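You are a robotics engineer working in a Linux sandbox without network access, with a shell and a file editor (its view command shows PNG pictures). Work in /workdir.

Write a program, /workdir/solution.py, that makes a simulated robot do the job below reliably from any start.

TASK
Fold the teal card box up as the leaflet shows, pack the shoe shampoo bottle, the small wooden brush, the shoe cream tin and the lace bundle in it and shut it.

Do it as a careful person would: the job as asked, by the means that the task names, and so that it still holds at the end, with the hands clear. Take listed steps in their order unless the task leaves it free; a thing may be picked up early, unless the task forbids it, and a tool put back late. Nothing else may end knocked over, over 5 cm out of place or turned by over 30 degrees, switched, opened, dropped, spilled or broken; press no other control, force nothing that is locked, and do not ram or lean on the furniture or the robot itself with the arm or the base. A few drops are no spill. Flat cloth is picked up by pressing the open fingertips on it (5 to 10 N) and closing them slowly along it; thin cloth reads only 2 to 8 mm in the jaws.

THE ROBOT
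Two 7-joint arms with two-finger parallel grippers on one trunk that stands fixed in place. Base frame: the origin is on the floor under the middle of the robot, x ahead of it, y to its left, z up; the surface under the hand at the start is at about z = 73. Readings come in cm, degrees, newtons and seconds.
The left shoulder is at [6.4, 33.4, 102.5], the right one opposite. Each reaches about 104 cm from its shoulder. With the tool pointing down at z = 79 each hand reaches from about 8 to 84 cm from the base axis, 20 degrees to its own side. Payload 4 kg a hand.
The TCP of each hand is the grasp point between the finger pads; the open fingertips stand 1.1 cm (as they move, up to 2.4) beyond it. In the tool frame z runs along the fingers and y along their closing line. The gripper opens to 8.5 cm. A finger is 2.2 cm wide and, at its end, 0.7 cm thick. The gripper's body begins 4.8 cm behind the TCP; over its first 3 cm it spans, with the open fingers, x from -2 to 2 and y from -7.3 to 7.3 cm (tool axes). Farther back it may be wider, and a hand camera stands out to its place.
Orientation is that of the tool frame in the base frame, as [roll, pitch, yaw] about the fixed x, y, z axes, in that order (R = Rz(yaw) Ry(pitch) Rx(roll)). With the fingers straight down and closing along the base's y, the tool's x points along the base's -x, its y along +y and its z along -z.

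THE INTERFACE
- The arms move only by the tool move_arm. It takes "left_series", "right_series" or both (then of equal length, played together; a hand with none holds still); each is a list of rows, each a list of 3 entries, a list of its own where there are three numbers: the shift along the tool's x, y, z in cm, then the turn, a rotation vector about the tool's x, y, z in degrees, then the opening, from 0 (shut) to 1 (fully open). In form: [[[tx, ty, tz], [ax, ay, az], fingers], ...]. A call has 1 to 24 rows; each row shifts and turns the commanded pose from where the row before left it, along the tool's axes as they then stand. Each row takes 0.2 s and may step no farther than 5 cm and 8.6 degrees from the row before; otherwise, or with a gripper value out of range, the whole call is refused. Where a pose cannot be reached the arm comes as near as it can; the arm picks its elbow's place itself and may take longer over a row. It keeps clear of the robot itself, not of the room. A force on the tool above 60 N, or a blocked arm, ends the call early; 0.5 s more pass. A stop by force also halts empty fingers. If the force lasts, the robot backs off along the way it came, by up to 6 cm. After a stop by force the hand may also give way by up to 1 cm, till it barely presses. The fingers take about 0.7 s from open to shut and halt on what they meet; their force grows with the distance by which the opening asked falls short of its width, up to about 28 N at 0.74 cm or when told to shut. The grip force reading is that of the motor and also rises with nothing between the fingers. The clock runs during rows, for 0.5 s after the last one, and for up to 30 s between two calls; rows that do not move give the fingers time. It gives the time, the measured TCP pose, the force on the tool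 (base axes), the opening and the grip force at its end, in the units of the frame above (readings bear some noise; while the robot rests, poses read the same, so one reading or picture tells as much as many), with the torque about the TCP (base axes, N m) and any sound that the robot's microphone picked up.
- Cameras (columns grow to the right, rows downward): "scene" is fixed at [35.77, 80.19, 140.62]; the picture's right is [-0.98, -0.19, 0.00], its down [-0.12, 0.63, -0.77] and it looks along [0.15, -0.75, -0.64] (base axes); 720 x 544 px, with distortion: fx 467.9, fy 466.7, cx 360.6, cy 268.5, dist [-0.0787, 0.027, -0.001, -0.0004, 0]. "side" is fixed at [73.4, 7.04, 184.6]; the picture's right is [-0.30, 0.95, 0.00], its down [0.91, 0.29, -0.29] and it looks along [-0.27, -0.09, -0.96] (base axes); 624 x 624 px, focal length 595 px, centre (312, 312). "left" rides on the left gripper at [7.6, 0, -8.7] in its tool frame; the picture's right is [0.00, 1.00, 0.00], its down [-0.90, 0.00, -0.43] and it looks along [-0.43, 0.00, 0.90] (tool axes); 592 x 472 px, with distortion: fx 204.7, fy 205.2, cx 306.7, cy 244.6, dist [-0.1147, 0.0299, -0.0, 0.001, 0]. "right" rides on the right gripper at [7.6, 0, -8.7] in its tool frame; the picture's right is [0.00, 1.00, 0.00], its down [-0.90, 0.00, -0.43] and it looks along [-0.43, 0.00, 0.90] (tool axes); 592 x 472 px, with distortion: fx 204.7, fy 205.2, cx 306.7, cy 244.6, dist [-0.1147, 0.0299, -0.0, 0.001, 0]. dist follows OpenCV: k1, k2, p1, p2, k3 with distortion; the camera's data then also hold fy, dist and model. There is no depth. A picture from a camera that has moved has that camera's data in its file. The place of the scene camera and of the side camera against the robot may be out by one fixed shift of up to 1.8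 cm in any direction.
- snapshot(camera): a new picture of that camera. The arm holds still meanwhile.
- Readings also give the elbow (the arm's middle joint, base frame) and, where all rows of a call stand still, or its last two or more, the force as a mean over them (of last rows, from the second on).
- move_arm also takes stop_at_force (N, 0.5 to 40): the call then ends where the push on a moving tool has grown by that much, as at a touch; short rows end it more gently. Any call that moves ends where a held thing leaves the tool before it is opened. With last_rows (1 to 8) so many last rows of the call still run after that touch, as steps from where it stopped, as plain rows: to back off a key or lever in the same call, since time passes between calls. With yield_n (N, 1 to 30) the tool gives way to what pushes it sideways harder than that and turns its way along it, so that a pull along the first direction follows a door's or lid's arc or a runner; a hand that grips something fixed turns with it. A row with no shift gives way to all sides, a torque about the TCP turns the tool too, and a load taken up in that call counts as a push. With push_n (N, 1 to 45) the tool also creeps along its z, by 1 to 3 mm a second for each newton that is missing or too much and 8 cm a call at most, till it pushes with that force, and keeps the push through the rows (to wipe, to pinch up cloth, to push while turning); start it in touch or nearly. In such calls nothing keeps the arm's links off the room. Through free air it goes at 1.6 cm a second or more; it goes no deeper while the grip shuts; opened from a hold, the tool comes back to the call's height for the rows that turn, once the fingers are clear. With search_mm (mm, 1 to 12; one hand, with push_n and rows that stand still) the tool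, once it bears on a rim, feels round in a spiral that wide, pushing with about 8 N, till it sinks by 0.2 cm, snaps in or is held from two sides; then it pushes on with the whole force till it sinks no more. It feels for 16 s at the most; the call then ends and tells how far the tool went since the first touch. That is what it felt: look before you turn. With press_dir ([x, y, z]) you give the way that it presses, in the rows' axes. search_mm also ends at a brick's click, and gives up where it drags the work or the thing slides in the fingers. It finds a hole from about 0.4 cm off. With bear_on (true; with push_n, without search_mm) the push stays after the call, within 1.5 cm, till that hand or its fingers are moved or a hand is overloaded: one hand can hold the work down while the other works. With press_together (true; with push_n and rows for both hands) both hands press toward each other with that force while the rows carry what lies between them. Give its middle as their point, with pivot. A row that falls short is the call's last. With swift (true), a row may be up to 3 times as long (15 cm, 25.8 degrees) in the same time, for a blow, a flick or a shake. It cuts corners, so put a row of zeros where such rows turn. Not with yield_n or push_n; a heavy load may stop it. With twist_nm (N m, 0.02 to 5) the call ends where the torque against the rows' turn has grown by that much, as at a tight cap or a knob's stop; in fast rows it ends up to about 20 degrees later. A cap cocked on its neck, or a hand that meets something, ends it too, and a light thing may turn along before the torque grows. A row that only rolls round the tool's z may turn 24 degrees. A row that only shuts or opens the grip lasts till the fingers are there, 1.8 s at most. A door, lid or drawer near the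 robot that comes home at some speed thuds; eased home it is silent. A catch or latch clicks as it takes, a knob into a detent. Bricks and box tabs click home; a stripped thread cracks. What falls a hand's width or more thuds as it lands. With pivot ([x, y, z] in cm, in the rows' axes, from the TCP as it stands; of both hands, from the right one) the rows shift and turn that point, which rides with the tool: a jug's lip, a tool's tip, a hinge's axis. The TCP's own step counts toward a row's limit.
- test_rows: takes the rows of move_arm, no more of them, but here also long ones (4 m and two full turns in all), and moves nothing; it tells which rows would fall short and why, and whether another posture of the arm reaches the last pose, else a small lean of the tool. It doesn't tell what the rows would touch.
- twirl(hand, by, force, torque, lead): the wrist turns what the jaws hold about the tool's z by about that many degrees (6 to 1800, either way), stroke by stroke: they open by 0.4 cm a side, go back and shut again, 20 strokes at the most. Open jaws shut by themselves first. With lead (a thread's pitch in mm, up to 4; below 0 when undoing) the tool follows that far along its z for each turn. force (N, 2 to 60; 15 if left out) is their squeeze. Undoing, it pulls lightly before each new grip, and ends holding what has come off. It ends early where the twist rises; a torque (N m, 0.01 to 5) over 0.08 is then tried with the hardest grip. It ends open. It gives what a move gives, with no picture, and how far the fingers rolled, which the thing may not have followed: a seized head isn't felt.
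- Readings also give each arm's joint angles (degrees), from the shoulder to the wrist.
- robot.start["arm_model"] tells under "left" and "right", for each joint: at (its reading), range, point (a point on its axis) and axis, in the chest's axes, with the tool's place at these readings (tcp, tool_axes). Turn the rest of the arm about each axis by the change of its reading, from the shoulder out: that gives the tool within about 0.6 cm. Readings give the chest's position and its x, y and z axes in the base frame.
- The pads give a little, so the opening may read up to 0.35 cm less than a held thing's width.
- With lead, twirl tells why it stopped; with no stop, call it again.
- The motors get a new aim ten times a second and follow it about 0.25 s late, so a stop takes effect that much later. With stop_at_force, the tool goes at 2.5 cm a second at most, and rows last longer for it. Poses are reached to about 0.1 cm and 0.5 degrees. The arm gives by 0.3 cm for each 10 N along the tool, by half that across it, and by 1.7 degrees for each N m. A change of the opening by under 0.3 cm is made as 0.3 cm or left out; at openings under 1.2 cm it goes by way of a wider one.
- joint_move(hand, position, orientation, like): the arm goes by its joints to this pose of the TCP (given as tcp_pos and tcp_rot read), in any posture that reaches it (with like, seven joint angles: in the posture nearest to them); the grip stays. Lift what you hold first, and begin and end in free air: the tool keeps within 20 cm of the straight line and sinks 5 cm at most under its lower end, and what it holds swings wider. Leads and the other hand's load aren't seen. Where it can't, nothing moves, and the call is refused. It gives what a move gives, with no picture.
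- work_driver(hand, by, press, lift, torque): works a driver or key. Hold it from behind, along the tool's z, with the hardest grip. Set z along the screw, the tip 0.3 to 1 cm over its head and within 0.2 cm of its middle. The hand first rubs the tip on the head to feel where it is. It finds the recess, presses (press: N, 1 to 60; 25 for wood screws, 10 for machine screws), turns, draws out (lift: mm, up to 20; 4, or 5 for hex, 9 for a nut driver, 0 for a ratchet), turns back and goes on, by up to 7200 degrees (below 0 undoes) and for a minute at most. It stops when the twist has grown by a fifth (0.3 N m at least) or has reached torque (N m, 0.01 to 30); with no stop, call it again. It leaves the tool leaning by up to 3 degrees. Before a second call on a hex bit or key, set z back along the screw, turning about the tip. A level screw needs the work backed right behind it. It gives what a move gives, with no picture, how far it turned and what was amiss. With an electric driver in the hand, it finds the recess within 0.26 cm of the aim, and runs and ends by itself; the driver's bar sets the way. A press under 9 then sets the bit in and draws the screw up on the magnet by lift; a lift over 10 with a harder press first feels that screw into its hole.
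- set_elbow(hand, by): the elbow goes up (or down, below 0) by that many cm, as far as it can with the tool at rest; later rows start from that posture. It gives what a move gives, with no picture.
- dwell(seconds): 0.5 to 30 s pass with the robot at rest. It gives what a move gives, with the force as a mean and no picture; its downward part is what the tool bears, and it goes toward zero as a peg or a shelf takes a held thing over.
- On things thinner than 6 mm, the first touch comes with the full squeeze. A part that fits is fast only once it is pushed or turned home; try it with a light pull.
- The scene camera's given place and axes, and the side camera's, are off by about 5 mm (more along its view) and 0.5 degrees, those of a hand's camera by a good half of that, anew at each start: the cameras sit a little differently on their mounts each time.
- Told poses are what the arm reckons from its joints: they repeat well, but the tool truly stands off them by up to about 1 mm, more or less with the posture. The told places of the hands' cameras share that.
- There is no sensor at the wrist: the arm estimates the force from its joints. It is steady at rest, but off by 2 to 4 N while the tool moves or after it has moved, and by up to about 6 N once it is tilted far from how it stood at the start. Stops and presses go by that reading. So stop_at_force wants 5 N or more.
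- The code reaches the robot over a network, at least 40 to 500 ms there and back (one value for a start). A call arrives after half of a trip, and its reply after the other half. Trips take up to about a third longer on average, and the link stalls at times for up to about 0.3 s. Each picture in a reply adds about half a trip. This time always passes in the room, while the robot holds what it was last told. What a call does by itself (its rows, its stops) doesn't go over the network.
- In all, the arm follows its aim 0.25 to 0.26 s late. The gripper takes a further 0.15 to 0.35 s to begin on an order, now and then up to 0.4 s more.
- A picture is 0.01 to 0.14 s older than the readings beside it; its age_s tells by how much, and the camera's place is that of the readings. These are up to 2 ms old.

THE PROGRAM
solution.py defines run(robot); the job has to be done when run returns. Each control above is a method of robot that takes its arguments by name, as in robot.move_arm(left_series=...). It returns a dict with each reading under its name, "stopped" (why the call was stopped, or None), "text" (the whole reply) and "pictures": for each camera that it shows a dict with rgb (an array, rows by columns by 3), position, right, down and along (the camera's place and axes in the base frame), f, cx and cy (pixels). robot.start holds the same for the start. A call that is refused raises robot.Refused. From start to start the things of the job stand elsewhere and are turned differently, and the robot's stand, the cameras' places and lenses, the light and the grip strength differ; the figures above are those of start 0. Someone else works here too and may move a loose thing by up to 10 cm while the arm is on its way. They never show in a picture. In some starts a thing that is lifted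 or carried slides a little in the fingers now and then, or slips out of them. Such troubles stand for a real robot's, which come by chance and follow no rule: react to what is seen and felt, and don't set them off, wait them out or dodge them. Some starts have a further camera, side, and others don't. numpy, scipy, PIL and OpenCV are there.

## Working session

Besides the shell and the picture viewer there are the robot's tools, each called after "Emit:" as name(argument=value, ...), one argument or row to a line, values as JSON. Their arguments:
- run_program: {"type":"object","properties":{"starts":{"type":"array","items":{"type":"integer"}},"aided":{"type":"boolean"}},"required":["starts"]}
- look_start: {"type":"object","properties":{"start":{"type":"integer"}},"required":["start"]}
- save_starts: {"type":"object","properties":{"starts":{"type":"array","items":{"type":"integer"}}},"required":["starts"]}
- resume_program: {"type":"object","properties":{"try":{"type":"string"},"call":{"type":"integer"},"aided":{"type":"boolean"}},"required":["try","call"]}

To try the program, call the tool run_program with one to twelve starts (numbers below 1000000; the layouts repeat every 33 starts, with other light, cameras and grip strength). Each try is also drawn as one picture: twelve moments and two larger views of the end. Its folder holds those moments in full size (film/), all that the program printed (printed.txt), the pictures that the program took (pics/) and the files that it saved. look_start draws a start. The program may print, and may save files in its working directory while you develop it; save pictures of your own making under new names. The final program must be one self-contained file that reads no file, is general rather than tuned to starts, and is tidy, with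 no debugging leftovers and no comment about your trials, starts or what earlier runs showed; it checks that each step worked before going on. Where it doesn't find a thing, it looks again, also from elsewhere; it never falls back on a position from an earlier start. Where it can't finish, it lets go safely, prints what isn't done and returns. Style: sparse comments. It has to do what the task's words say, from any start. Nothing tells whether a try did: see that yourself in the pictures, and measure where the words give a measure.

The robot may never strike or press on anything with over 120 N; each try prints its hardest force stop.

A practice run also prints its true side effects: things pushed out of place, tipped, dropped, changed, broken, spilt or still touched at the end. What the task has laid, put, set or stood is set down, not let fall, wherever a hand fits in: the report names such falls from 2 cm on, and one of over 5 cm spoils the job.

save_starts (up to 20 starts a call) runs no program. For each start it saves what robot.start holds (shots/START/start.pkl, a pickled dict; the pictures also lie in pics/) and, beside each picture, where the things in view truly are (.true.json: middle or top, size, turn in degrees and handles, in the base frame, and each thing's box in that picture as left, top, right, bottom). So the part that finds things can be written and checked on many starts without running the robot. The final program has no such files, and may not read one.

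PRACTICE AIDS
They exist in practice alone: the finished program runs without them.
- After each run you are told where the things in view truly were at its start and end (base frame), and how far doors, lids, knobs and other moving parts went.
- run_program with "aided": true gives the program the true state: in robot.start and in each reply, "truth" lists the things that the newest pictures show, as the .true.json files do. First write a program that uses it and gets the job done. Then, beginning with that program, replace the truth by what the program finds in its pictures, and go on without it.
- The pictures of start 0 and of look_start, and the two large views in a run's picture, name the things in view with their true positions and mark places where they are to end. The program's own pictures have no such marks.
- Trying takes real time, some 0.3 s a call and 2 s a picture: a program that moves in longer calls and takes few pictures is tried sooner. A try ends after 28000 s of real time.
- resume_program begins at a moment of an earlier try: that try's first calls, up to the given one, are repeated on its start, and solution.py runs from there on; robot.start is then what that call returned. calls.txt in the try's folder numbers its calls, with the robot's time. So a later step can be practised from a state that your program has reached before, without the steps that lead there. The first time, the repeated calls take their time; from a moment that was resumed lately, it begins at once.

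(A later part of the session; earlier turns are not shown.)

```bash
cd /workdir && cat src/c_view.py src/c_view2.py
```

```text
class View:
    """A picture and its camera. The correction is a shift and a turn of the camera on its mount."""

    def __init__(self, camera, picture, correction=np.zeros(6)):
        self.camera = camera
        self.told = np.array(picture['position'], float), np.array([picture[k] for k in ('right', 'down', 'along')], float)
        self.focal = np.array([picture['f'], picture.get('fy') or picture['f']])
        self.centre = np.array([picture['cx'], picture['cy']])
        self.dist = np.zeros(5) if picture.get('dist') is None else np.array(picture['dist'], float)
        self.correct(correction)
        self.rgb = cv2.GaussianBlur(np.asarray(picture['rgb'])[..., :3].astype(np.float32), (0, 0), 0.6)
        self.rgb *= self.balance()
        red, green, blue = np.moveaxis(self.rgb, 2, 0)
        self.teal = (green - red) / (green + red + 20)
        self.warm = (red - blue) / (red + blue + 20)
        self.blobs = cv2.connectedComponents((self.teal > 0.1).astype(np.uint8))[1]

    def balance(self):
        """Gains that take the colour cast out, by the bare wood in front of the robot."""
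        x, y = np.meshgrid(np.arange(45, 72, 0.5), np.arange(-45, 55, 0.5))
        pixels = self.project(np.stack([x, y, np.full(x.shape, TABLE)], -1))
        colours = np.log(self.sample(self.rgb, pixels)[self.bare(pixels)] + 1)
        hues = colours - colours[:, 1:2]
        wood = (hues[:, 0] > 0.02) & (hues[:, 0] - hues[:, 2] > 0.22) & (colours[:, 1] > 3.8)
        return np.exp(np.array([0.21, 0, -0.3]) - np.median(hues[wood], 0)) if wood.sum() > 200 else 1.0

    def correct(self, correction):
        self.position = self.told[0] + correction[:3] @ self.told[1]
        self.axes = turn(correction[3:]) @ self.told[1]

    def project(self, points):
        d = (np.asarray(points, float) - self.position) @ self.axes.T
        depth = np.maximum(d[..., 2], 1e-3)
        x, y = d[..., 0] / depth, d[..., 1] / depth
        far = np.maximum(np.hypot(x, y) / 2.4, 1)
        x, y = x / far, y / far
        k1, k2, p1, p2, k3 = self.dist
        r2 = x * x + y * y
        scale = 1 + r2 * (k1 + r2 * (k2 + r2 * k3))
        return np.stack([x * scale + 2 * p1 * x * y + p2 * (r2 + 2 * x * x),
                         y * scale + p1 * (r2 + 2 * y * y) + 2 * p2 * x * y], -1) * self.focal + self.centre

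    def sample(self, image, pixels, outside=0.0):
        pixels = pixels.astype(np.float32)
        return cv2.remap(image, pixels[..., 0], pixels[..., 1], cv2.INTER_LINEAR,
                         borderMode=cv2.BORDER_CONSTANT, borderValue=[outside] * 3)

    def rim_points(self, box):
        """The rims of the panels' faces that look toward this camera, and the outward directions there."""
        rims, outs, borders = [], [], []
        for name, (axes, shift) in box.placed().items():
            panel = PANELS[name]
            facing = (self.position - axes @ panel.hinge - shift) @ axes[:, 2]
            shift = shift + axes[:, 2] * math.copysign(CARD / 2, facing)
            rims.append(panel.rim @ axes.T + shift)
            outs.append(panel.out @ axes.T)
            borders.append(panel.border @ axes.T + shift)
        return np.vstack(rims), np.vstack(outs), borders

    def silhouette(self, borders):
        mask = np.zeros(self.teal.shape, np.uint8)
        for border in borders:
            cv2.fillPoly(mask, [np.round(self.project(border) * 8).astype(np.int32)], 1, shift=3)
        return mask

    def bare(self, pixels):
        """Whether these pixels are clear of the hand that carries the camera."""
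        slope = (pixels - self.centre) / self.focal
        return (slope[..., 1] < 0.12 + 0.6 * np.maximum(abs(slope[..., 0]) - 0.6, 0)) | (self.camera not in HANDS)

    def match(self, box, reach):
        """Pairs the model's outline with the teal outline in the picture, up to reach (cm) away."""
        rims, outs, borders = self.rim_points(box)
        mask = self.silhouette(borders)
        pixels = self.project(rims)
        normals = np.vstack([axes[:, 2] + 0 * PANELS[name].rim for name, (axes, _) in box.placed().items()])
        along = self.project(rims + np.cross(normals, outs) * 0.1) - pixels
        across = along[:, ::-1] * [1, -1] / np.maximum(np.linalg.norm(along, axis=1, keepdims=True), 1e-9)
        across *= np.sign(np.sum(across * (self.project(rims + outs * 0.1) - pixels), 1, keepdims=True))
        probe = pixels[:, None] + across[:, None] * np.array([2.5, 4.5])[:, None]
        index = np.flatnonzero(self.sample(mask.astype(np.float32), probe, 1.0).max(1) < 0.3)
        if not len(index):
            return index, pixels[index], across[index], 0
        pixels, across = pixels[index], across[index]
        scale = self.focal[0] / np.linalg.norm(rims[index] - self.position, axis=1)
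        limit = np.clip(reach * scale, 2, 40)
        steps = np.arange(-limit.max() - 2, limit.max() + 2.1, 0.5)
        line = pixels[:, None] + across[:, None] * steps[:, None]
        teal = self.sample(self.teal, line, np.nan)
        light = self.sample(self.rgb, line).sum(2)
        inner, outer = teal[:, :-8], teal[:, 8:]
        fall = np.nan_to_num(teal[:, 2:-6] - teal[:, 6:-2])
        steps = steps[4:-4]
        good = (inner > 0.1) & (outer < 0.06) & (light[:, 8:] > 0.45 * light[:, :-8]) & (abs(steps) <= limit[:, None])
        good[:, 1:-1] &= (fall[:, 1:-1] >= fall[:, :-2]) & (fall[:, 1:-1] >= fall[:, 2:]) & (fall[:, 1:-1] > 0.05)
        good[:, [0, -1]] = False
        rows = np.flatnonzero(good.any(1))
        best = np.where(good, abs(steps), np.inf).argmin(1)[rows]
        a, b, c = (fall[rows, best + k] for k in (-1, 0, 1))
        offset = steps[best] + 0.25 * (a - c) / np.minimum(a - 2 * b + c, -1e-6)
        return index[rows], pixels[rows] + across[rows] * offset[:, None], across[rows], len(index)


def search_box(views, box, shift, swing):
    """Tries places within shift (cm) and swing (degrees) for the one that covers most teal and least wood."""
    body = (box.points('inside') - box.origin) @ box.axes
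    maps = [np.clip(v.teal / 0.15, 0, 1) - np.clip((v.warm - 0.1) / 0.1, 0, 1) for v in views]
    while True:
        step = max(shift / 8, 0.5)
        grid = np.arange(-shift, shift + 1e-6, step)
        places = box.origin + np.array([(x, y, 0) for x in grid for y in grid])
        best = []
        for yaw in box.yaw + np.linspace(-swing, swing, 2 * math.ceil(swing / step / 2.5) + 1):
            points = places[:, None] + body @ turn([0, 0, yaw]).T
            score = sum(v.sample(m, v.project(points)).mean(1) for v, m in zip(views, maps))
            best.append((score.max(), *places[score.argmax()][:2], yaw))
        box = box.moved(*max(best)[1:])
        if step <= 1:
            return box
        shift, swing = step * 1.5, min(swing, step * 4)


def fit_box(views, box, loose=None, reach=2.0, corrections=None):
    """Fits the box's place, the folds in loose (name: doubt in degrees) and, if given, the cameras' corrections.

    The result's seen is the length of outline that fits, its doubt the largest uncertainty of its place (both cm).
    """
    loose = loose or {}
    cameras = list(corrections or {})
    prior = np.r_[box.origin[:2], box.yaw, 0.0, [box.folds[n] for n in loose], np.zeros(6 * len(cameras))]
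    spread = np.r_[3.0, 3.0, 8.0, 0.1, list(loose.values()), np.tile([0.25, 0.25, 0.5, 0.25, 0.25, 0.25], len(cameras))]

    def unpack(p):
        for view in views:
            if view.camera in cameras:
                corrections[view.camera] = p[4 + len(loose):].reshape(-1, 6)[cameras.index(view.camera)]
                view.correct(corrections[view.camera])
        return Box(*p[:3], {**box.folds, **dict(zip(loose, p[4:]))})

    def misses(p, matches):
        model = unpack(p)
        return np.concatenate([np.sum((v.project(v.rim_points(model)[0][index]) - goal) * across, 1) + p[3]
                               for v, (index, goal, across, _) in zip(views, matches)])

    p = prior.copy()
    for near in [r for r in (reach, reach, reach * 0.7, reach * 0.5, reach * 0.3) if r > 0.5] + [0.5, 0.4, 0.4]:
        matches = [view.match(unpack(p), near) for view in views]
        miss = misses(p, matches)
        slope = np.stack([(misses(p + d, matches) - miss) / 0.01 for d in np.eye(len(p)) * 0.01], 1)
        change = np.zeros(len(p))
        for width in (near * 6, near * 3, near * 2, near * 2):
            weight = 1 / (1 + ((miss + slope @ change) / width) ** 2) ** 2
            normal = slope.T @ (slope * weight[:, None]) + np.diag(spread ** -2.0)
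            change = np.linalg.solve(normal, (prior - p) / spread ** 2 - slope.T @ (miss * weight))
        p = p + change
    result = unpack(p)
    doubt = np.sqrt(np.diag(np.linalg.inv(normal)))
    result.seen = 0.8 * np.sum(abs(misses(p, matches)) < 1.2)
    result.share = result.seen / max(0.8 * sum(m[3] for m in matches), 1)
    result.doubt = max(doubt[0], doubt[1], doubt[2] / 4)
    return result


def mismatch(views, box):
    """The share of the box's picture that the model contradicts."""
    wrong = total = 0
    for view in views:
        mask = view.silhouette(view.rim_points(box)[2]) > 0
        blob = np.isin(view.blobs, np.unique(view.blobs[mask & (view.blobs > 0)]))
        wood = cv2.connectedComponents((view.warm > 0.18).astype(np.uint8))[1]
        table = np.isin(wood, np.unique(wood[~mask & (wood > 0)]))
        wrong += np.sum(blob & ~mask) + np.sum(mask & table)
        total += np.sum(blob | mask & table)
    return wrong / max(total, 1)


def scan_folds(views, box, ranges):
    """Tries each named fold through its range and keeps what fits the pictures best."""
    for name, (low, high) in ranges.items():
        trials = [Box(*box.origin[:2], box.yaw, {**box.folds, name: angle})
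                  for angle in [box.folds[name], *np.linspace(low, high, math.ceil((high - low) / 12) + 1)]]
        box = min(trials, key=lambda trial: mismatch(views, trial) + (0.002 if trial is not trials[0] else 0))
    return box


def locate(views, box, loose, ranges):
    """The box near where it was, or None."""
    for shift in (0, 4, 14):
        guess = search_box(views, box, shift, 2.5 * shift) if shift else box
        if ranges:
            guess = scan_folds(views, fit_box(views, guess, loose, 1.0), ranges)
        found = fit_box(views, guess, loose)
        found.wrong = mismatch(views, found)
        if found.seen > 28 and found.wrong < 0.06 and found.doubt < 0.25:
            return found
    return None


def find_blank(views):
    """The flat blank anywhere on the table, or None."""
    guesses = [search_box(views, Box(56, 18, yaw), 32, 90) for yaw in (0, 180)]
    fits = [fit_box(views, guess, corrections={view.camera: None for view in views}) for guess in guesses]
    best = max(fits, key=lambda box: box.seen)
    return best if best.share > 0.5 and best.seen > 80 else None


def find_edge(views):
    """The x of the table's near edge, or None."""
    xs, ys = np.arange(18, 56, 0.1), np.arange(-40, 55, 1.0)
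    points = np.stack(np.broadcast_arrays(xs[:, None], ys, TABLE), -1)
    score = 0
    for view in views:
        pixels = view.project(points)
        warm, teal = view.sample(view.warm, pixels, np.nan), view.sample(view.teal, pixels, np.nan)
        rise = np.where((teal[:-8] < 0.05) & (warm[8:] > 0.15), np.clip(warm[8:] - warm[:-8], -0.15, 0.15), 0)
        score = score + np.nan_to_num(rise).mean(1)
    return xs[score.argmax() + 4] if score.max() > 0.02 else None


def rounded_box(x, y, length, width, radius):
    """Signed distance to a rounded rectangle."""
    dx, dy = abs(x) - length / 2 + radius, abs(y) - width / 2 + radius
    return np.hypot(np.maximum(dx, 0), np.maximum(dy, 0)) + np.minimum(np.maximum(dx, dy), 0) - radius


def find_tray(views):
    """Axes on the goods' tray, x along it, or None."""
    step = 0.4
    x, y = np.meshgrid(np.arange(15, 105, step), np.arange(-70, 20, step))
    total = weight = 0
    for view in views:
        pixels = view.project(np.stack([x, y, np.full(x.shape, TABLE + 1)], -1))
        known = (view.sample(view.rgb, pixels).sum(2) > 170) * view.bare(pixels) * (view.sample(view.teal, pixels) < 0.1)
        total = total + known * np.clip((view.sample(view.warm, pixels) - 0.17) / 0.08, -1, 1)
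        weight = weight + known
    wood = (total / np.maximum(weight, 1)).astype(np.float32)
    u, v = np.meshgrid(*[np.arange(-45, 46) * step] * 2)
    best = []
    for yaw in range(0, 180, 4):
        depth = rounded_box(u * cos(yaw) + v * sin(yaw), v * cos(yaw) - u * sin(yaw), 27.5, 12.5, 1.5)
        outer, inner = abs(depth - 1.2) < 0.8, abs(depth + 0.9) < 0.6
        score = cv2.filter2D(wood, -1, (outer / outer.sum() - inner / inner.sum()).astype(np.float32),
                             borderType=cv2.BORDER_CONSTANT)
        best.append((score.max(), x.flat[score.argmax()], y.flat[score.argmax()], yaw))
    return Frame(*max(best)[1:]) if max(best)[0] > 0.95 else None


class Good:
    """One of the goods: its size, its place in the box, and the steps in colour across its outline.

    A step is (feature, inner patch, outer patch), a patch is (x from, x to, y from, y to) in one quarter of the top.
    """

    def __init__(self, name, size, place, lean, steps, least):
        self.name, self.place, self.lean, self.least = name, place, lean, least
        self.length, self.width, self.height = size
        self.steps = steps


GOODS = (
    Good('shoe shampoo bottle', (11.0, 3.8, 2.1), (-5.6, -1.4), 12, (
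        ('yellow', (2.7, 3.5, 0, 1.6), (3.5, 4.3, 0, 1.6)), ('yellow', (0, 3.2, 1.3, 1.9), (0, 3.2, 1.9, 2.5))), 0.08),
    Good('small wooden brush', (9.0, 3.2, 2.3), (5.8, -1.8), -12, (
        ('wood', (3.3, 4.3, 0, 0.8), (4.5, 5.3, 0, 0.8)), ('wood', (0, 1.8, 0.6, 1.4), (0, 1.8, 1.6, 2.4)),
        ('wood', (1.8, 3.4, 0.5, 1.3), (1.8, 3.4, 1.5, 2.3))), 0.26),
    Good('lace bundle', (8.4, 2.8, 1.8), (0.2, -2.8), 0, (
        ('tan', (0.6, 1.6, 0, 1.2), (1.6, 2.6, 0, 1.2)), ('tan', (0, 1.4, 0, 1.2), (2.6, 3.8, 0, 0.8)),
        ('cord', (1.7, 3.3, 0.3, 1.3), (1.7, 3.3, 1.5, 2.3)), ('wood', (0, 1.4, 0.6, 1.4), (0, 1.4, 1.6, 2.4))), 0.19),
    Good('shoe cream tin', (5.4, 5.4, 2.0), (0.0, 5.0), 0, (
        ('blue', (1.7, 2.5, 0, 0.8), (2.5, 3.3, 0, 0.8)), ('blue', (0, 0.8, 1.7, 2.5), (0, 0.8, 2.5, 3.3)),
        ('blue', (1.1, 1.7, 1.1, 1.7), (1.9, 2.5, 1.9, 2.5))), 0.12))


def colour_features(rgb):
    red, green, blue = np.moveaxis(rgb, 2, 0)
    warm = (red - blue) / (red + blue + 20)
    light = np.log(red + green + blue + 20)
    yellow = np.clip((2 * green - red - blue) / (2 * green + red + blue + 20) / 0.12 - 0.15, 0, 1) * (warm > 0.2)
    tan = np.clip(warm / 0.24, 0, 1.7) * (1 - yellow)
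    return {'yellow': yellow, 'tan': tan, 'wood': tan + 0.6 * light,
            'cord': light + 5 * abs(light - cv2.blur(light, (3, 3))) - 0.5 * abs(warm) / 0.24,
            'blue': np.clip((blue - green) / (blue + green + 20) / 0.18, 0, 1) * (warm < -0.06)}


def find_good(view, good, near, radius, base):
    """Axes on a good that lies on a surface at height base, within radius of a point, or None."""
    def best(middle, yaw, radius, step, strict=0.85):
        span = np.arange(-round((radius + 5.6) / step), round((radius + 5.6) / step) + 1) * step
        x, y = np.meshgrid(span, span)
        frame = Frame(*middle[:2], yaw)
        pixels = view.project(np.stack([x, y, np.full(x.shape, base + good.height - 0.2)], -1) @ frame.axes.T + frame.origin)
        features = colour_features(view.sample(view.rgb, pixels))
        shown = view.sample(np.ones_like(view.teal), pixels) * view.bare(pixels)

        def mean(image, patch, sx, sy):
            size = [max(round((patch[i + 1] - patch[i]) / step), 1) for i in (0, 2)]
            shift = [sign * (patch[i] + patch[i + 1]) / 2 / step + 0.5 * (1 - n % 2)
                     for i, sign, n in zip((0, 2), (sx, sy), size)]
            return cv2.warpAffine(cv2.blur(image, size), np.c_[np.eye(2), shift], image.shape,
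                                  flags=cv2.INTER_LINEAR | cv2.WARP_INVERSE_MAP)

        steps = np.array([mean(features[name], inner, sx, sy) - mean(features[name], outer, sx, sy)
                          for name, inner, outer in good.steps for sx in (1, -1) for sy in (1, -1)])
        whole = cv2.blur(shown, (round(good.length * 0.8 / step), round(good.width / step))) > 0.9
        score = ((1 - strict) * steps.mean(0) + strict * steps.min(0)) * whole * (np.hypot(x, y) <= radius)
        return score.max(), *frame.point(x.flat[score.argmax()], y.flat[score.argmax()], 0)[:2], yaw

    round_top = good.length == good.width
    _, *middle, yaw = max(best(near, yaw, radius, 0.25) for yaw in range(0, 45 if round_top else 180, 10))
    score, *middle, yaw = max(best(middle, yaw + d, 0.5, 0.1) for d in (-6, -3, 0, 3, 6))
    found = Frame(*max(best(middle, yaw + d, 0.5, 0.1, 0.1) for d in range(-6, 7, 2))[1:])
    found.score = score
    return found if score > good.least else None
```

```bash
cd /workdir && cat src/d_arms.py src/e_job.py
```

```text
# Balls (x, y, z, radius in the tool's axes) that cover fingers, gripper, camera and wrist.
HULL = np.array([(0, 0, 1, 1.6), (0, 4, -3, 2.5), (0, -4, -3, 2.5), (0, 4.5, -7, 3), (0, -4.5, -7, 3), (0, 0, -10.5, 5.5),
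                 (6.5, 0, -9.5, 3), (6, 0, -17, 4), (0, 0, -17, 4.8), (0, 0, -24, 4.8), (0, 0, -31, 5)])


def finger_reach(width):
    """How far the fingertips stand beyond the TCP at this opening."""
    return 2.36 - 1.26 * (max(width - 0.8, 0.0) / 7.7) ** 2.15


def bearing(hand, point):
    return math.degrees(math.atan2(point[1] - SHOULDER[hand][1], point[0] - SHOULDER[hand][0]))


def distance(hand, point):
    return math.hypot(point[0] - SHOULDER[hand][0], point[1] - SHOULDER[hand][1])


class Pose:
    """A hand: the point between its fingertips, the heading of its camera, the lean of its wrist, its opening."""

    def __init__(self, tip, heading, lean=(0.0, 0.0), width=0.0):
        self.tip = np.array(tip, float)
        self.heading = float(heading)
        self.lean = np.array(lean, float)
        self.width = float(width)

    def but(self, **changes):
        return Pose(**{**vars(self), **changes})

    def raised(self, by):
        return self.but(tip=self.tip + UP * by)

    def above(self, height):
        return self.raised(max(TABLE + height - self.tip[2], 0))

    def axes(self):
        return turn([-self.lean[1], self.lean[0], 0]) @ turn([0, 0, self.heading]) @ np.diag([1.0, -1.0, -1.0])

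    def tcp(self):
        return self.tip - self.axes()[:, 2] * finger_reach(self.width)

    def wrist(self):
        return self.tcp() - self.axes()[:, 2] * 31.0

    def stretch(self, hand):
        return np.linalg.norm(self.wrist() - SHOULDER[hand])

    def reachable(self, hand):
        """The same pose, leaning toward the shoulder or away from it as far as the arm's reach calls for."""
        pose = self
        while not FOLDED < pose.stretch(hand) < STRETCHED and np.linalg.norm(pose.lean) < 65:
            pose = pose.but(lean=pose.lean + way(bearing(hand, self.tip))[:2] * (1 if pose.stretch(hand) < 50 else -1))
        return pose

    def hull(self, hand):
        """Middles and radii of balls round the hand and the forearm."""
        wrist, span = self.wrist(), min(self.stretch(hand), 73)
        along = (wrist - SHOULDER[hand]) / self.stretch(hand)
        up = UP - along * along[2]
        part = (42 ** 2 - 31.4 ** 2 + span ** 2) / (2 * span)
        elbow = SHOULDER[hand] + along * part + up / np.linalg.norm(up) * math.sqrt(max(42 ** 2 - part ** 2, 0))
        middles = np.vstack([HULL[:, :3] @ self.axes().T + self.tcp(), np.linspace(wrist, elbow, 5)[1:]])
        return middles, np.r_[HULL[:, 3], [5] * 4]

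    def toward(self, goal, part):
        return Pose(*(a + (b - a) * part for a, b in zip(vars(self).values(), vars(goal).values())))


def gap(poses):
    (left, left_radii), (right, right_radii) = (poses[hand].hull(hand) for hand in HANDS)
    return (np.linalg.norm(left[:, None] - right, axis=2) - left_radii[:, None] - right_radii).min()


def pressing(point, toward, lean, heading):
    """Shut fingers that lean toward a direction and touch the point with their lowest edge."""
    half = 1.1 * abs(cos(heading - toward)) + 0.55 * abs(sin(heading - toward))
    return Pose(point + UP * half * sin(lean), heading, lean * way(toward)[:2])


class Arms:
    """Moves the hands through absolute poses and keeps the commanded ones."""

    def __init__(self, robot):
        self.robot = robot
        self.read = dict(robot.start)
        self.aim = {}
        self.loaded = False
        self.clicks = 0
        for hand in HANDS:
            pose = self.actual(hand, min(self.width(hand), FULL))
            roll = self.read[hand + '_joint angles'][6]
            guess = bearing(hand, pose.tip) + (roll if hand == 'right' else -roll)
            self.aim[hand] = pose.but(heading=guess + wrap(pose.heading - guess))

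    def actual(self, hand, width=None):
        width = self.width(hand) if width is None else width
        axes = Rotation.from_euler('xyz', self.read[hand + '_tcp_rot'], degrees=True).as_matrix()
        back = -axes[:, 2]
        side = math.hypot(back[0], back[1])
        lean = back[:2] / max(side, 1e-9) * math.degrees(math.atan2(side, back[2]))
        flat = turn([lean[1], -lean[0], 0]) @ axes
        heading = math.degrees(math.atan2(flat[1, 0], flat[0, 0]))
        if hand in self.aim:
            heading = self.aim[hand].heading + wrap(heading - self.aim[hand].heading)
        return Pose(np.array(self.read[hand + '_tcp_pos']) + axes[:, 2] * finger_reach(width), heading, lean, width)

    def force(self, hand):
        return np.array(self.read[hand + '_wrist_force'], float)

    def width(self, hand):
        return self.read[hand + '_width']

    def steps(self, hand, poses, speed, last=None):
        out, last = [], last or self.aim[hand]
        for pose in poses:
            pose = pose.reachable(hand)
            middle = bearing(hand, pose.wrist())
            pose = pose.but(heading=middle + wrap(pose.heading - middle))
            swing = math.hypot(pose.heading - last.heading, np.linalg.norm(pose.lean - last.lean))
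            count = max(1, math.ceil(np.linalg.norm(pose.tip - last.tip) / (0.2 * speed) - 1e-6),
                        math.ceil(np.linalg.norm(pose.tcp() - last.tcp()) / 4.5), math.ceil(swing / 7.5))
            while any(self.too_long(last.toward(pose, i / count), last.toward(pose, (i + 1) / count)) for i in range(count)):
                count += 1
            out += [last.toward(pose, (i + 1) / count) for i in range(count)]
            last = pose
        return out

    def too_long(self, last, pose):
        shift, swing, _ = self.row(last, pose)
        return np.linalg.norm(shift) > 4.9 or np.linalg.norm(swing) > 8.5

    @staticmethod
    def row(last, pose):
        axes = last.axes()
        return [(axes.T @ (pose.tcp() - last.tcp())).tolist(), rotvec(axes.T @ pose.axes()).tolist(),
                float(np.clip(pose.width / FULL, 0, 1))]

    def take(self, reply):
        self.read.update(reply)
        self.clicks += sum(line.count('click') for line in reply['text'].splitlines() if line.startswith('heard'))

    def move(self, paths, speed=22.0, settle=0, **options):
        """Plays a list of poses for each hand, and raises Trouble where that is stopped or falls short."""
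        steps = {hand: self.steps(hand, poses, speed) for hand, poses in paths.items()}
        steps = {hand: s + s[-1:] * settle for hand, s in steps.items()}
        restarts = 0
        while any(steps.values()):
            count = min(max(map(len, steps.values())), 24)
            part = {hand: (s + s[-1:] * count)[:count] for hand, s in steps.items() if s}
            self.take(self.robot.move_arm(**options, **{
                hand + '_series': [self.row(*pair) for pair in zip([self.aim[hand]] + s, s)] for hand, s in part.items()}))
            text, stopped = self.read['text'], self.read['stopped']
            reason = stopped or next((line for line in text.splitlines() if 'out of reach' in line), None)
            self.aim.update({hand: s[-1] for hand, s in part.items()})
            if not reason:
                steps = {hand: s[count:] for hand, s in steps.items()}
                continue
            steps = {hand: steps.get(hand) or [self.aim[hand]] for hand in HANDS}
            self.resync(HANDS if stopped else part)
            # Card that is meant to slide in the jaws counts as a lost load, too.
            row = re.search(r'stopped in row (\d+).*held thing left', text)
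            if self.loaded or not row or restarts > 5:
                raise Trouble(reason)
            restarts += 1
            steps = {hand: self.steps(hand, s[min(int(row.group(1)), len(s)) - 1:], speed) for hand, s in steps.items()}

    def resync(self, hands):
        self.aim.update({hand: self.actual(hand, self.aim[hand].width) for hand in hands})

    def go(self, hand, *poses, **options):
        self.move({hand: list(poses)}, **options)

    def plan(self, stages, height):
        """The paths for these goals, one stage after the other, and how near the arms come on them."""
        now, paths, least = dict(self.aim), [], 99.0
        for goals in stages:
            paths.append({hand: [now[hand].above(height), goal.above(height), goal] for hand, goal in goals.items()})
            steps = {hand: self.steps(hand, poses, 22, now[hand]) for hand, poses in paths[-1].items()}
            for i in range(max(map(len, steps.values()))):
                now.update({hand: s[min(i, len(s) - 1)] for hand, s in steps.items()})
                least = min(least, gap(now))
        return paths, least

    def travel(self, goals, height=10.0, settle=1):
        """Takes each hand up, across and down to its goal, in an order that keeps the arms apart."""
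        singly = [{hand: goal} for hand, goal in goals.items()]
        orders = [[goals], singly, singly[::-1]]
        for hand, y in (('right', -22), ('left', 22)):
            aside = self.aim[hand].above(height)
            if hand in goals or not (self.loaded or self.aim[hand].tip[2] < TABLE + 5):
                orders.append([{hand: aside.but(tip=aside.tip + (0, y, 0))}, *sorted(singly, key=lambda goal: hand in goal)])
        needed = min(2.5, gap(self.aim), gap({**self.aim, **goals}) if len(goals) > 1 else 2.5) - 0.2
        plans = []
        for order in orders:
            plans.append(self.plan(order, height))
            if plans[-1][1] > needed:
                break
        for paths in max(plans, key=lambda plan: plan[1])[0]:
            self.move(paths, settle=settle)
        off = [hand for hand, goal in goals.items() if np.linalg.norm(self.actual(hand, goal.width).tip - goal.tip) > 0.6]
        if off and settle:
            self.wait(0.6)
            self.resync(off)
            self.move({hand: [goals[hand]] for hand in off}, settle=1)

    def wait(self, seconds):
        self.take(self.robot.dwell(seconds=seconds))

    def swing_elbow(self, hand, low, high):
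        """Keeps the elbow a little outward: the upper arm's roll drifts, and inward the arms get in each other's way."""
        pose, goal = self.aim[hand], (low + high) / 2
        if low < self.read[hand + '_joint angles'][2] < high or pose.tip[2] < TABLE + 9:
            return
        for _ in range(4):
            joints = np.array(self.read[hand + '_joint angles'])
            if abs(goal - joints[2]) < 8:
                return
            like = joints + np.clip(goal - joints[2], -40, 40) * np.array([0.6, 0, 1, 0, -0.55, 0, 0.5])
            try:
                self.take(self.robot.joint_move(
                    hand=hand, position=pose.tcp().tolist(), like=like.tolist(),
                    orientation=Rotation.from_matrix(pose.axes()).as_euler('xyz', degrees=True).tolist()))
            except self.robot.Refused:
                return
            if self.read['stopped']:
                self.resync(HANDS)
                return

    def picture(self, camera):
        return self.robot.snapshot(camera=camera)['pictures'][camera]


SLACK = 2.0


class Bench:
    """What is known of the table, the tray and the box, and the moves that all steps share."""

    def __init__(self, robot):
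        self.robot = robot
        self.arms = Arms(robot)
        self.corrections = {hand: np.zeros(6) for hand in HANDS}
        self.box = self.edge = self.tray = None
        self.latched = False
        self.holding = None
        self.bent = set()
        self.goods = {}

    def view(self, camera):
        return View(camera, self.arms.picture(camera), self.corrections.get(camera, np.zeros(6)))

    def overlook(self, hand, point, heading, height=20.0):
        """A pose whose camera has the point in the free half of its picture."""
        tip = np.array([*point[:2], TABLE + height]) - way(heading) * 6
        return Pose(tip, heading, width=FULL)

    def rest(self, hand):
        return Pose((min(self.edge + 8, 46), 52 if hand == 'left' else -20, TABLE + 22), 0)

    def survey(self):
        """Finds the blank, the table's edge and the tray, and measures how the hands' cameras sit."""
        arms = self.arms
        views = [View(hand, self.robot.start['pictures'][hand]) for hand in HANDS]
        for x, y in ((50, 25), (42, 10), (58, 35), (None, None)):
            self.box, self.edge = find_blank(views), find_edge(views)
            if self.box and self.edge:
                break
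            if x is None:
                raise Trouble('the blank or the edge of the table is nowhere to be seen')
            arms.travel({'left': self.overlook('left', (x, y), -90, 28), 'right': self.overlook('right', (x, y - 45), 90, 28)}, 24)
            views = [self.view(hand) for hand in HANDS]
        for x, y in ((26, -28), (34, -34), (16, -30), (26, -18)):
            middle = self.box.point(0, 8, 0)
            views = []
            for left, right in ((-90, ((self.edge + x, y), 0, 28)), (90, ((self.edge + 10, middle[1] - 22), 90, 16))):
                arms.travel({'left': self.overlook('left', middle + (0, 8, 0), left, 19),
                             'right': self.overlook('right', *right)}, 16, settle=2)
                views += [self.view(hand) for hand in HANDS]
            self.tray = find_tray(views[1::2]) or find_tray(views[1:2]) or self.tray
            self.edge = find_edge(views) or self.edge
            first, last = find_blank(views[:1]), find_blank(views[2:3])
            self.box = last or first or self.box
            if first and last and np.linalg.norm(first.origin - last.origin) < 1.2 and abs(wrap(first.yaw - last.yaw)) < 2:
                self.box = fit_box(views, last, corrections=self.corrections)
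                if self.tray:
                    return
        if not self.tray:
            raise Trouble('the tray is nowhere to be seen')

    def look(self, *hands, unsure=None, ranges=None, earlier=()):
        """Updates the box from the hands' cameras. Gives how far it had moved."""
        fixed = ('front', 'top', 'inner') if self.latched else ()
        loose = {name: 3.0 for name, angle in self.box.folds.items() if angle and name not in fixed}
        loose.update({name: 15.0 for name in [*(unsure or ()), *(ranges or ())]})
        found = locate([*earlier, *map(self.view, hands)], self.box, loose, ranges)
        if not found:
            raise Trouble('lost sight of the box')
        moved = np.linalg.norm(found.origin - self.box.origin) + abs(wrap(found.yaw - self.box.yaw)) / 4
        self.box = found
        return moved

    def work_x(self):
        """The near panels either hang well over the table's edge or lie well inside it, within the left hand's reach."""
        return min(self.edge + 11, max(self.edge + 10, 54.4)) if self.edge > 37.5 else max(self.edge + 18.8, 48.8)

    def lid_left(self):
        return cos(self.box.yaw) > 0

    def work_place(self):
        """Where the box is worked on: square to the table's edge, clear of the tray and in reach of both hands."""
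        x = self.work_x()
        if self.latched:
            return Frame(x, max(self.tray_side(x - 14, x + 14) + 14, 4), 0)
        if self.lid_left():
            return Frame(x, max(self.tray_side(x - 17, x + 17) + 26.5, 16), 0)
        return Frame(x, max(self.tray_side(x - 11, x + 11) + 41.5, self.tray_side(x - 17, x + 17) + 35, 18), 180)

    def in_place(self, slack=0.0):
        goal = self.work_place()
        dx, dy, _ = self.box.origin - goal.origin
        return (-1.1 - 0.6 * slack < dx < 1.1 + 0.8 * slack and -1.5 - slack < dy < 3 + 2 * slack
                and abs(wrap(self.box.yaw - goal.yaw)) < 3.5 + 3 * slack)

    def approach(self, goals, cameras, height=10.0, anywhere=False):
        """Brings the hands over their places on the box, following it if it has been moved meanwhile."""
        for _ in range(4):
            self.arms.travel(goals(), height)
            if self.look(*cameras) < 1.5:
                return
            if not anywhere and not self.in_place(SLACK):
                raise Trouble('the box has been moved')
        raise Trouble('the box does not stay in place')

    def withdraw(self):
        """Opens the fingers where they are and lifts both hands clear."""
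        arms = self.arms
        arms.loaded = False
        self.holding = None
        for hand in sorted(HANDS, key=lambda hand: -arms.width(hand)):
            pose = arms.actual(hand)
            if pose.tip[2] > TABLE + (15 if pose.width > 8.2 else 28):
                continue
            if pose.width > 0.15:
                pose = pose.but(width=min(max(pose.width + 1, 6), FULL)).raised(0.3)
            back = pose.but(tip=pose.tip + UP - pose.axes()[:, 2] * 6)
            for path, settle in (([pose], 3), ([pose.raised(1), back], 0), ([back.above(16)], 0)):
                try:
                    arms.go(hand, *path, speed=12, settle=settle)
                except Trouble:
                    pass

    def clearance(self):
        """A height at which a hand passes over all of the box."""
        return max(self.box.points('border')[:, 2].max() - TABLE + 4, 12)

    def inspect(self, ranges=None):
        """Looks the whole box over from two places, and from others if need be."""
        arms = self.arms
        height = self.clearance() + 4
        arms.travel({'right': self.rest('right')}, height, settle=0)
        for heading, y in ((90, 0), (-90, 8), (0, -4)):
            middle = self.box.point(0, 3, 0)
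            arms.travel({'left': self.overlook('left', middle + (7, y, 0), heading, height + 3)}, height)
            first = self.view('left')
            arms.travel({'left': self.overlook('left', middle + (-6, y, 0), heading, height + 3)}, height)
            try:
                return self.look('left', ranges=ranges, earlier=[first])
            except Trouble:
                continue
        raise Trouble('lost sight of the box')

    def attempt(self, what, action, done, ranges=None, tries=4):
        """Runs a step until it is seen to have worked."""
        for count in range(tries):
            if done():
                return
            try:
                for hand in HANDS:
                    self.arms.swing_elbow(hand, -40, 8)
                action(count)
            except Trouble as trouble:
                print(f'{what}: {trouble}')
                self.withdraw()
                self.inspect(ranges)
        if not done():
            raise Trouble(f'could not {what}')

    def hold(self, hand, pose, force, brace=None):
        """Presses shut fingers on the card with this force, braced against a push from the direction given."""
        arms = self.arms
        arms.go(hand, pose.raised(1.6), settle=1)
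        free, shift = arms.force(hand), UP * (0.4 - 0.04 * force)
        for _ in range(4):
            arms.go(hand, pose.but(tip=pose.tip + shift), speed=4, settle=1)
            *sideways, push = arms.force(hand) - free
            miss = np.zeros(2)
            if brace is not None and push > 8:
                miss = np.array(sideways) * min(force / push, 2) + 6 * way(brace)[:2]
            if push > force - 4 and np.linalg.norm(miss) < 5:
                return
            shift += (*0.07 * miss, (push - force) * np.clip((0.4 - shift[2]) / max(push, 1), 0.035, 0.07))
            # An arm that lags much farther behind its aim counts as blocked.
            shift *= min(1, 3 / np.linalg.norm(shift))
        if push < 0.65 * force:
            raise Trouble('the fingers find nothing to press on')

    def tray_side(self, low, high):
        """The largest y that the tray takes up between these two x."""
        rim = [self.tray.point(13.75 * a, 6.25 * b, 0) for t in np.linspace(-1, 1, 21)
               for a, b in ((t, 1), (t, -1), (1, t), (-1, t))]
        return max(y - 2 * max(low - x, x - high, 0) for x, y, _ in rim)

    def slide(self, name, route):
        """Pinches a standing wall and leads the box along a route of (x, y, yaw, tilt)."""
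        arms = self.arms
        depth = -0.34 if name == 'front' else 0.1

        def grip(box, z, width, tilt=0.0):
            crease = box.crease(name)
            r = 0.15 + (depth - 0.15) * cos(tilt) + z * sin(tilt)
            return crease.pose((r, 0, z * cos(tilt) + (0.2 - depth) * sin(tilt)), facing, (tilt, 0), width)

        end = self.box.moved(*route[-1][:3])
        facing = min((90, -90), key=lambda d: max(
            abs(wrap(box.crease(name).yaw + d - bearing('left', box.crease(name).origin))) for box in (self.box, end)))
        self.approach(lambda: {'left': grip(self.box, 10, 4.5)}, ['left'], self.clearance(), anywhere=True)
        arms.go('left', grip(self.box, 3, 4.5))
        arms.go('left', grip(self.box, 3, 0), settle=4)
        if not 0.15 < arms.width('left') < 1.6:
            raise Trouble('the wall is not between the fingers')
        last, path = np.array([*self.box.origin[:2], self.box.yaw, 0.0]), []
        for place in np.array(route, float):
            place[2] = last[2] + wrap(place[2] - last[2])
            count = math.ceil(max(np.linalg.norm(place[:2] - last[:2]) / 1.6, abs(place[2:] - last[2:]).max() / 4, 1))
            for x, y, yaw, tilt in np.linspace(last, place, count + 1)[1:]:
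                path.append(grip(self.box.moved(x, y, yaw), 3, 0, tilt))
            last = place
        arms.loaded = True
        try:
            arms.go('left', *path, settle=1)
        finally:
            arms.loaded = False
            here = arms.actual('left')
            yaw = here.heading - facing - PANELS[name].outward
            origin = here.tip - Box(0, 0, yaw).crease(name).point(depth, 0, 0)
            self.box = self.box.moved(*origin[:2], wrap(yaw))
        arms.go('left', grip(end, 3, 4.5), settle=3)
        arms.go('left', grip(end, 13, 4.5), settle=1)
        self.look('left')
```

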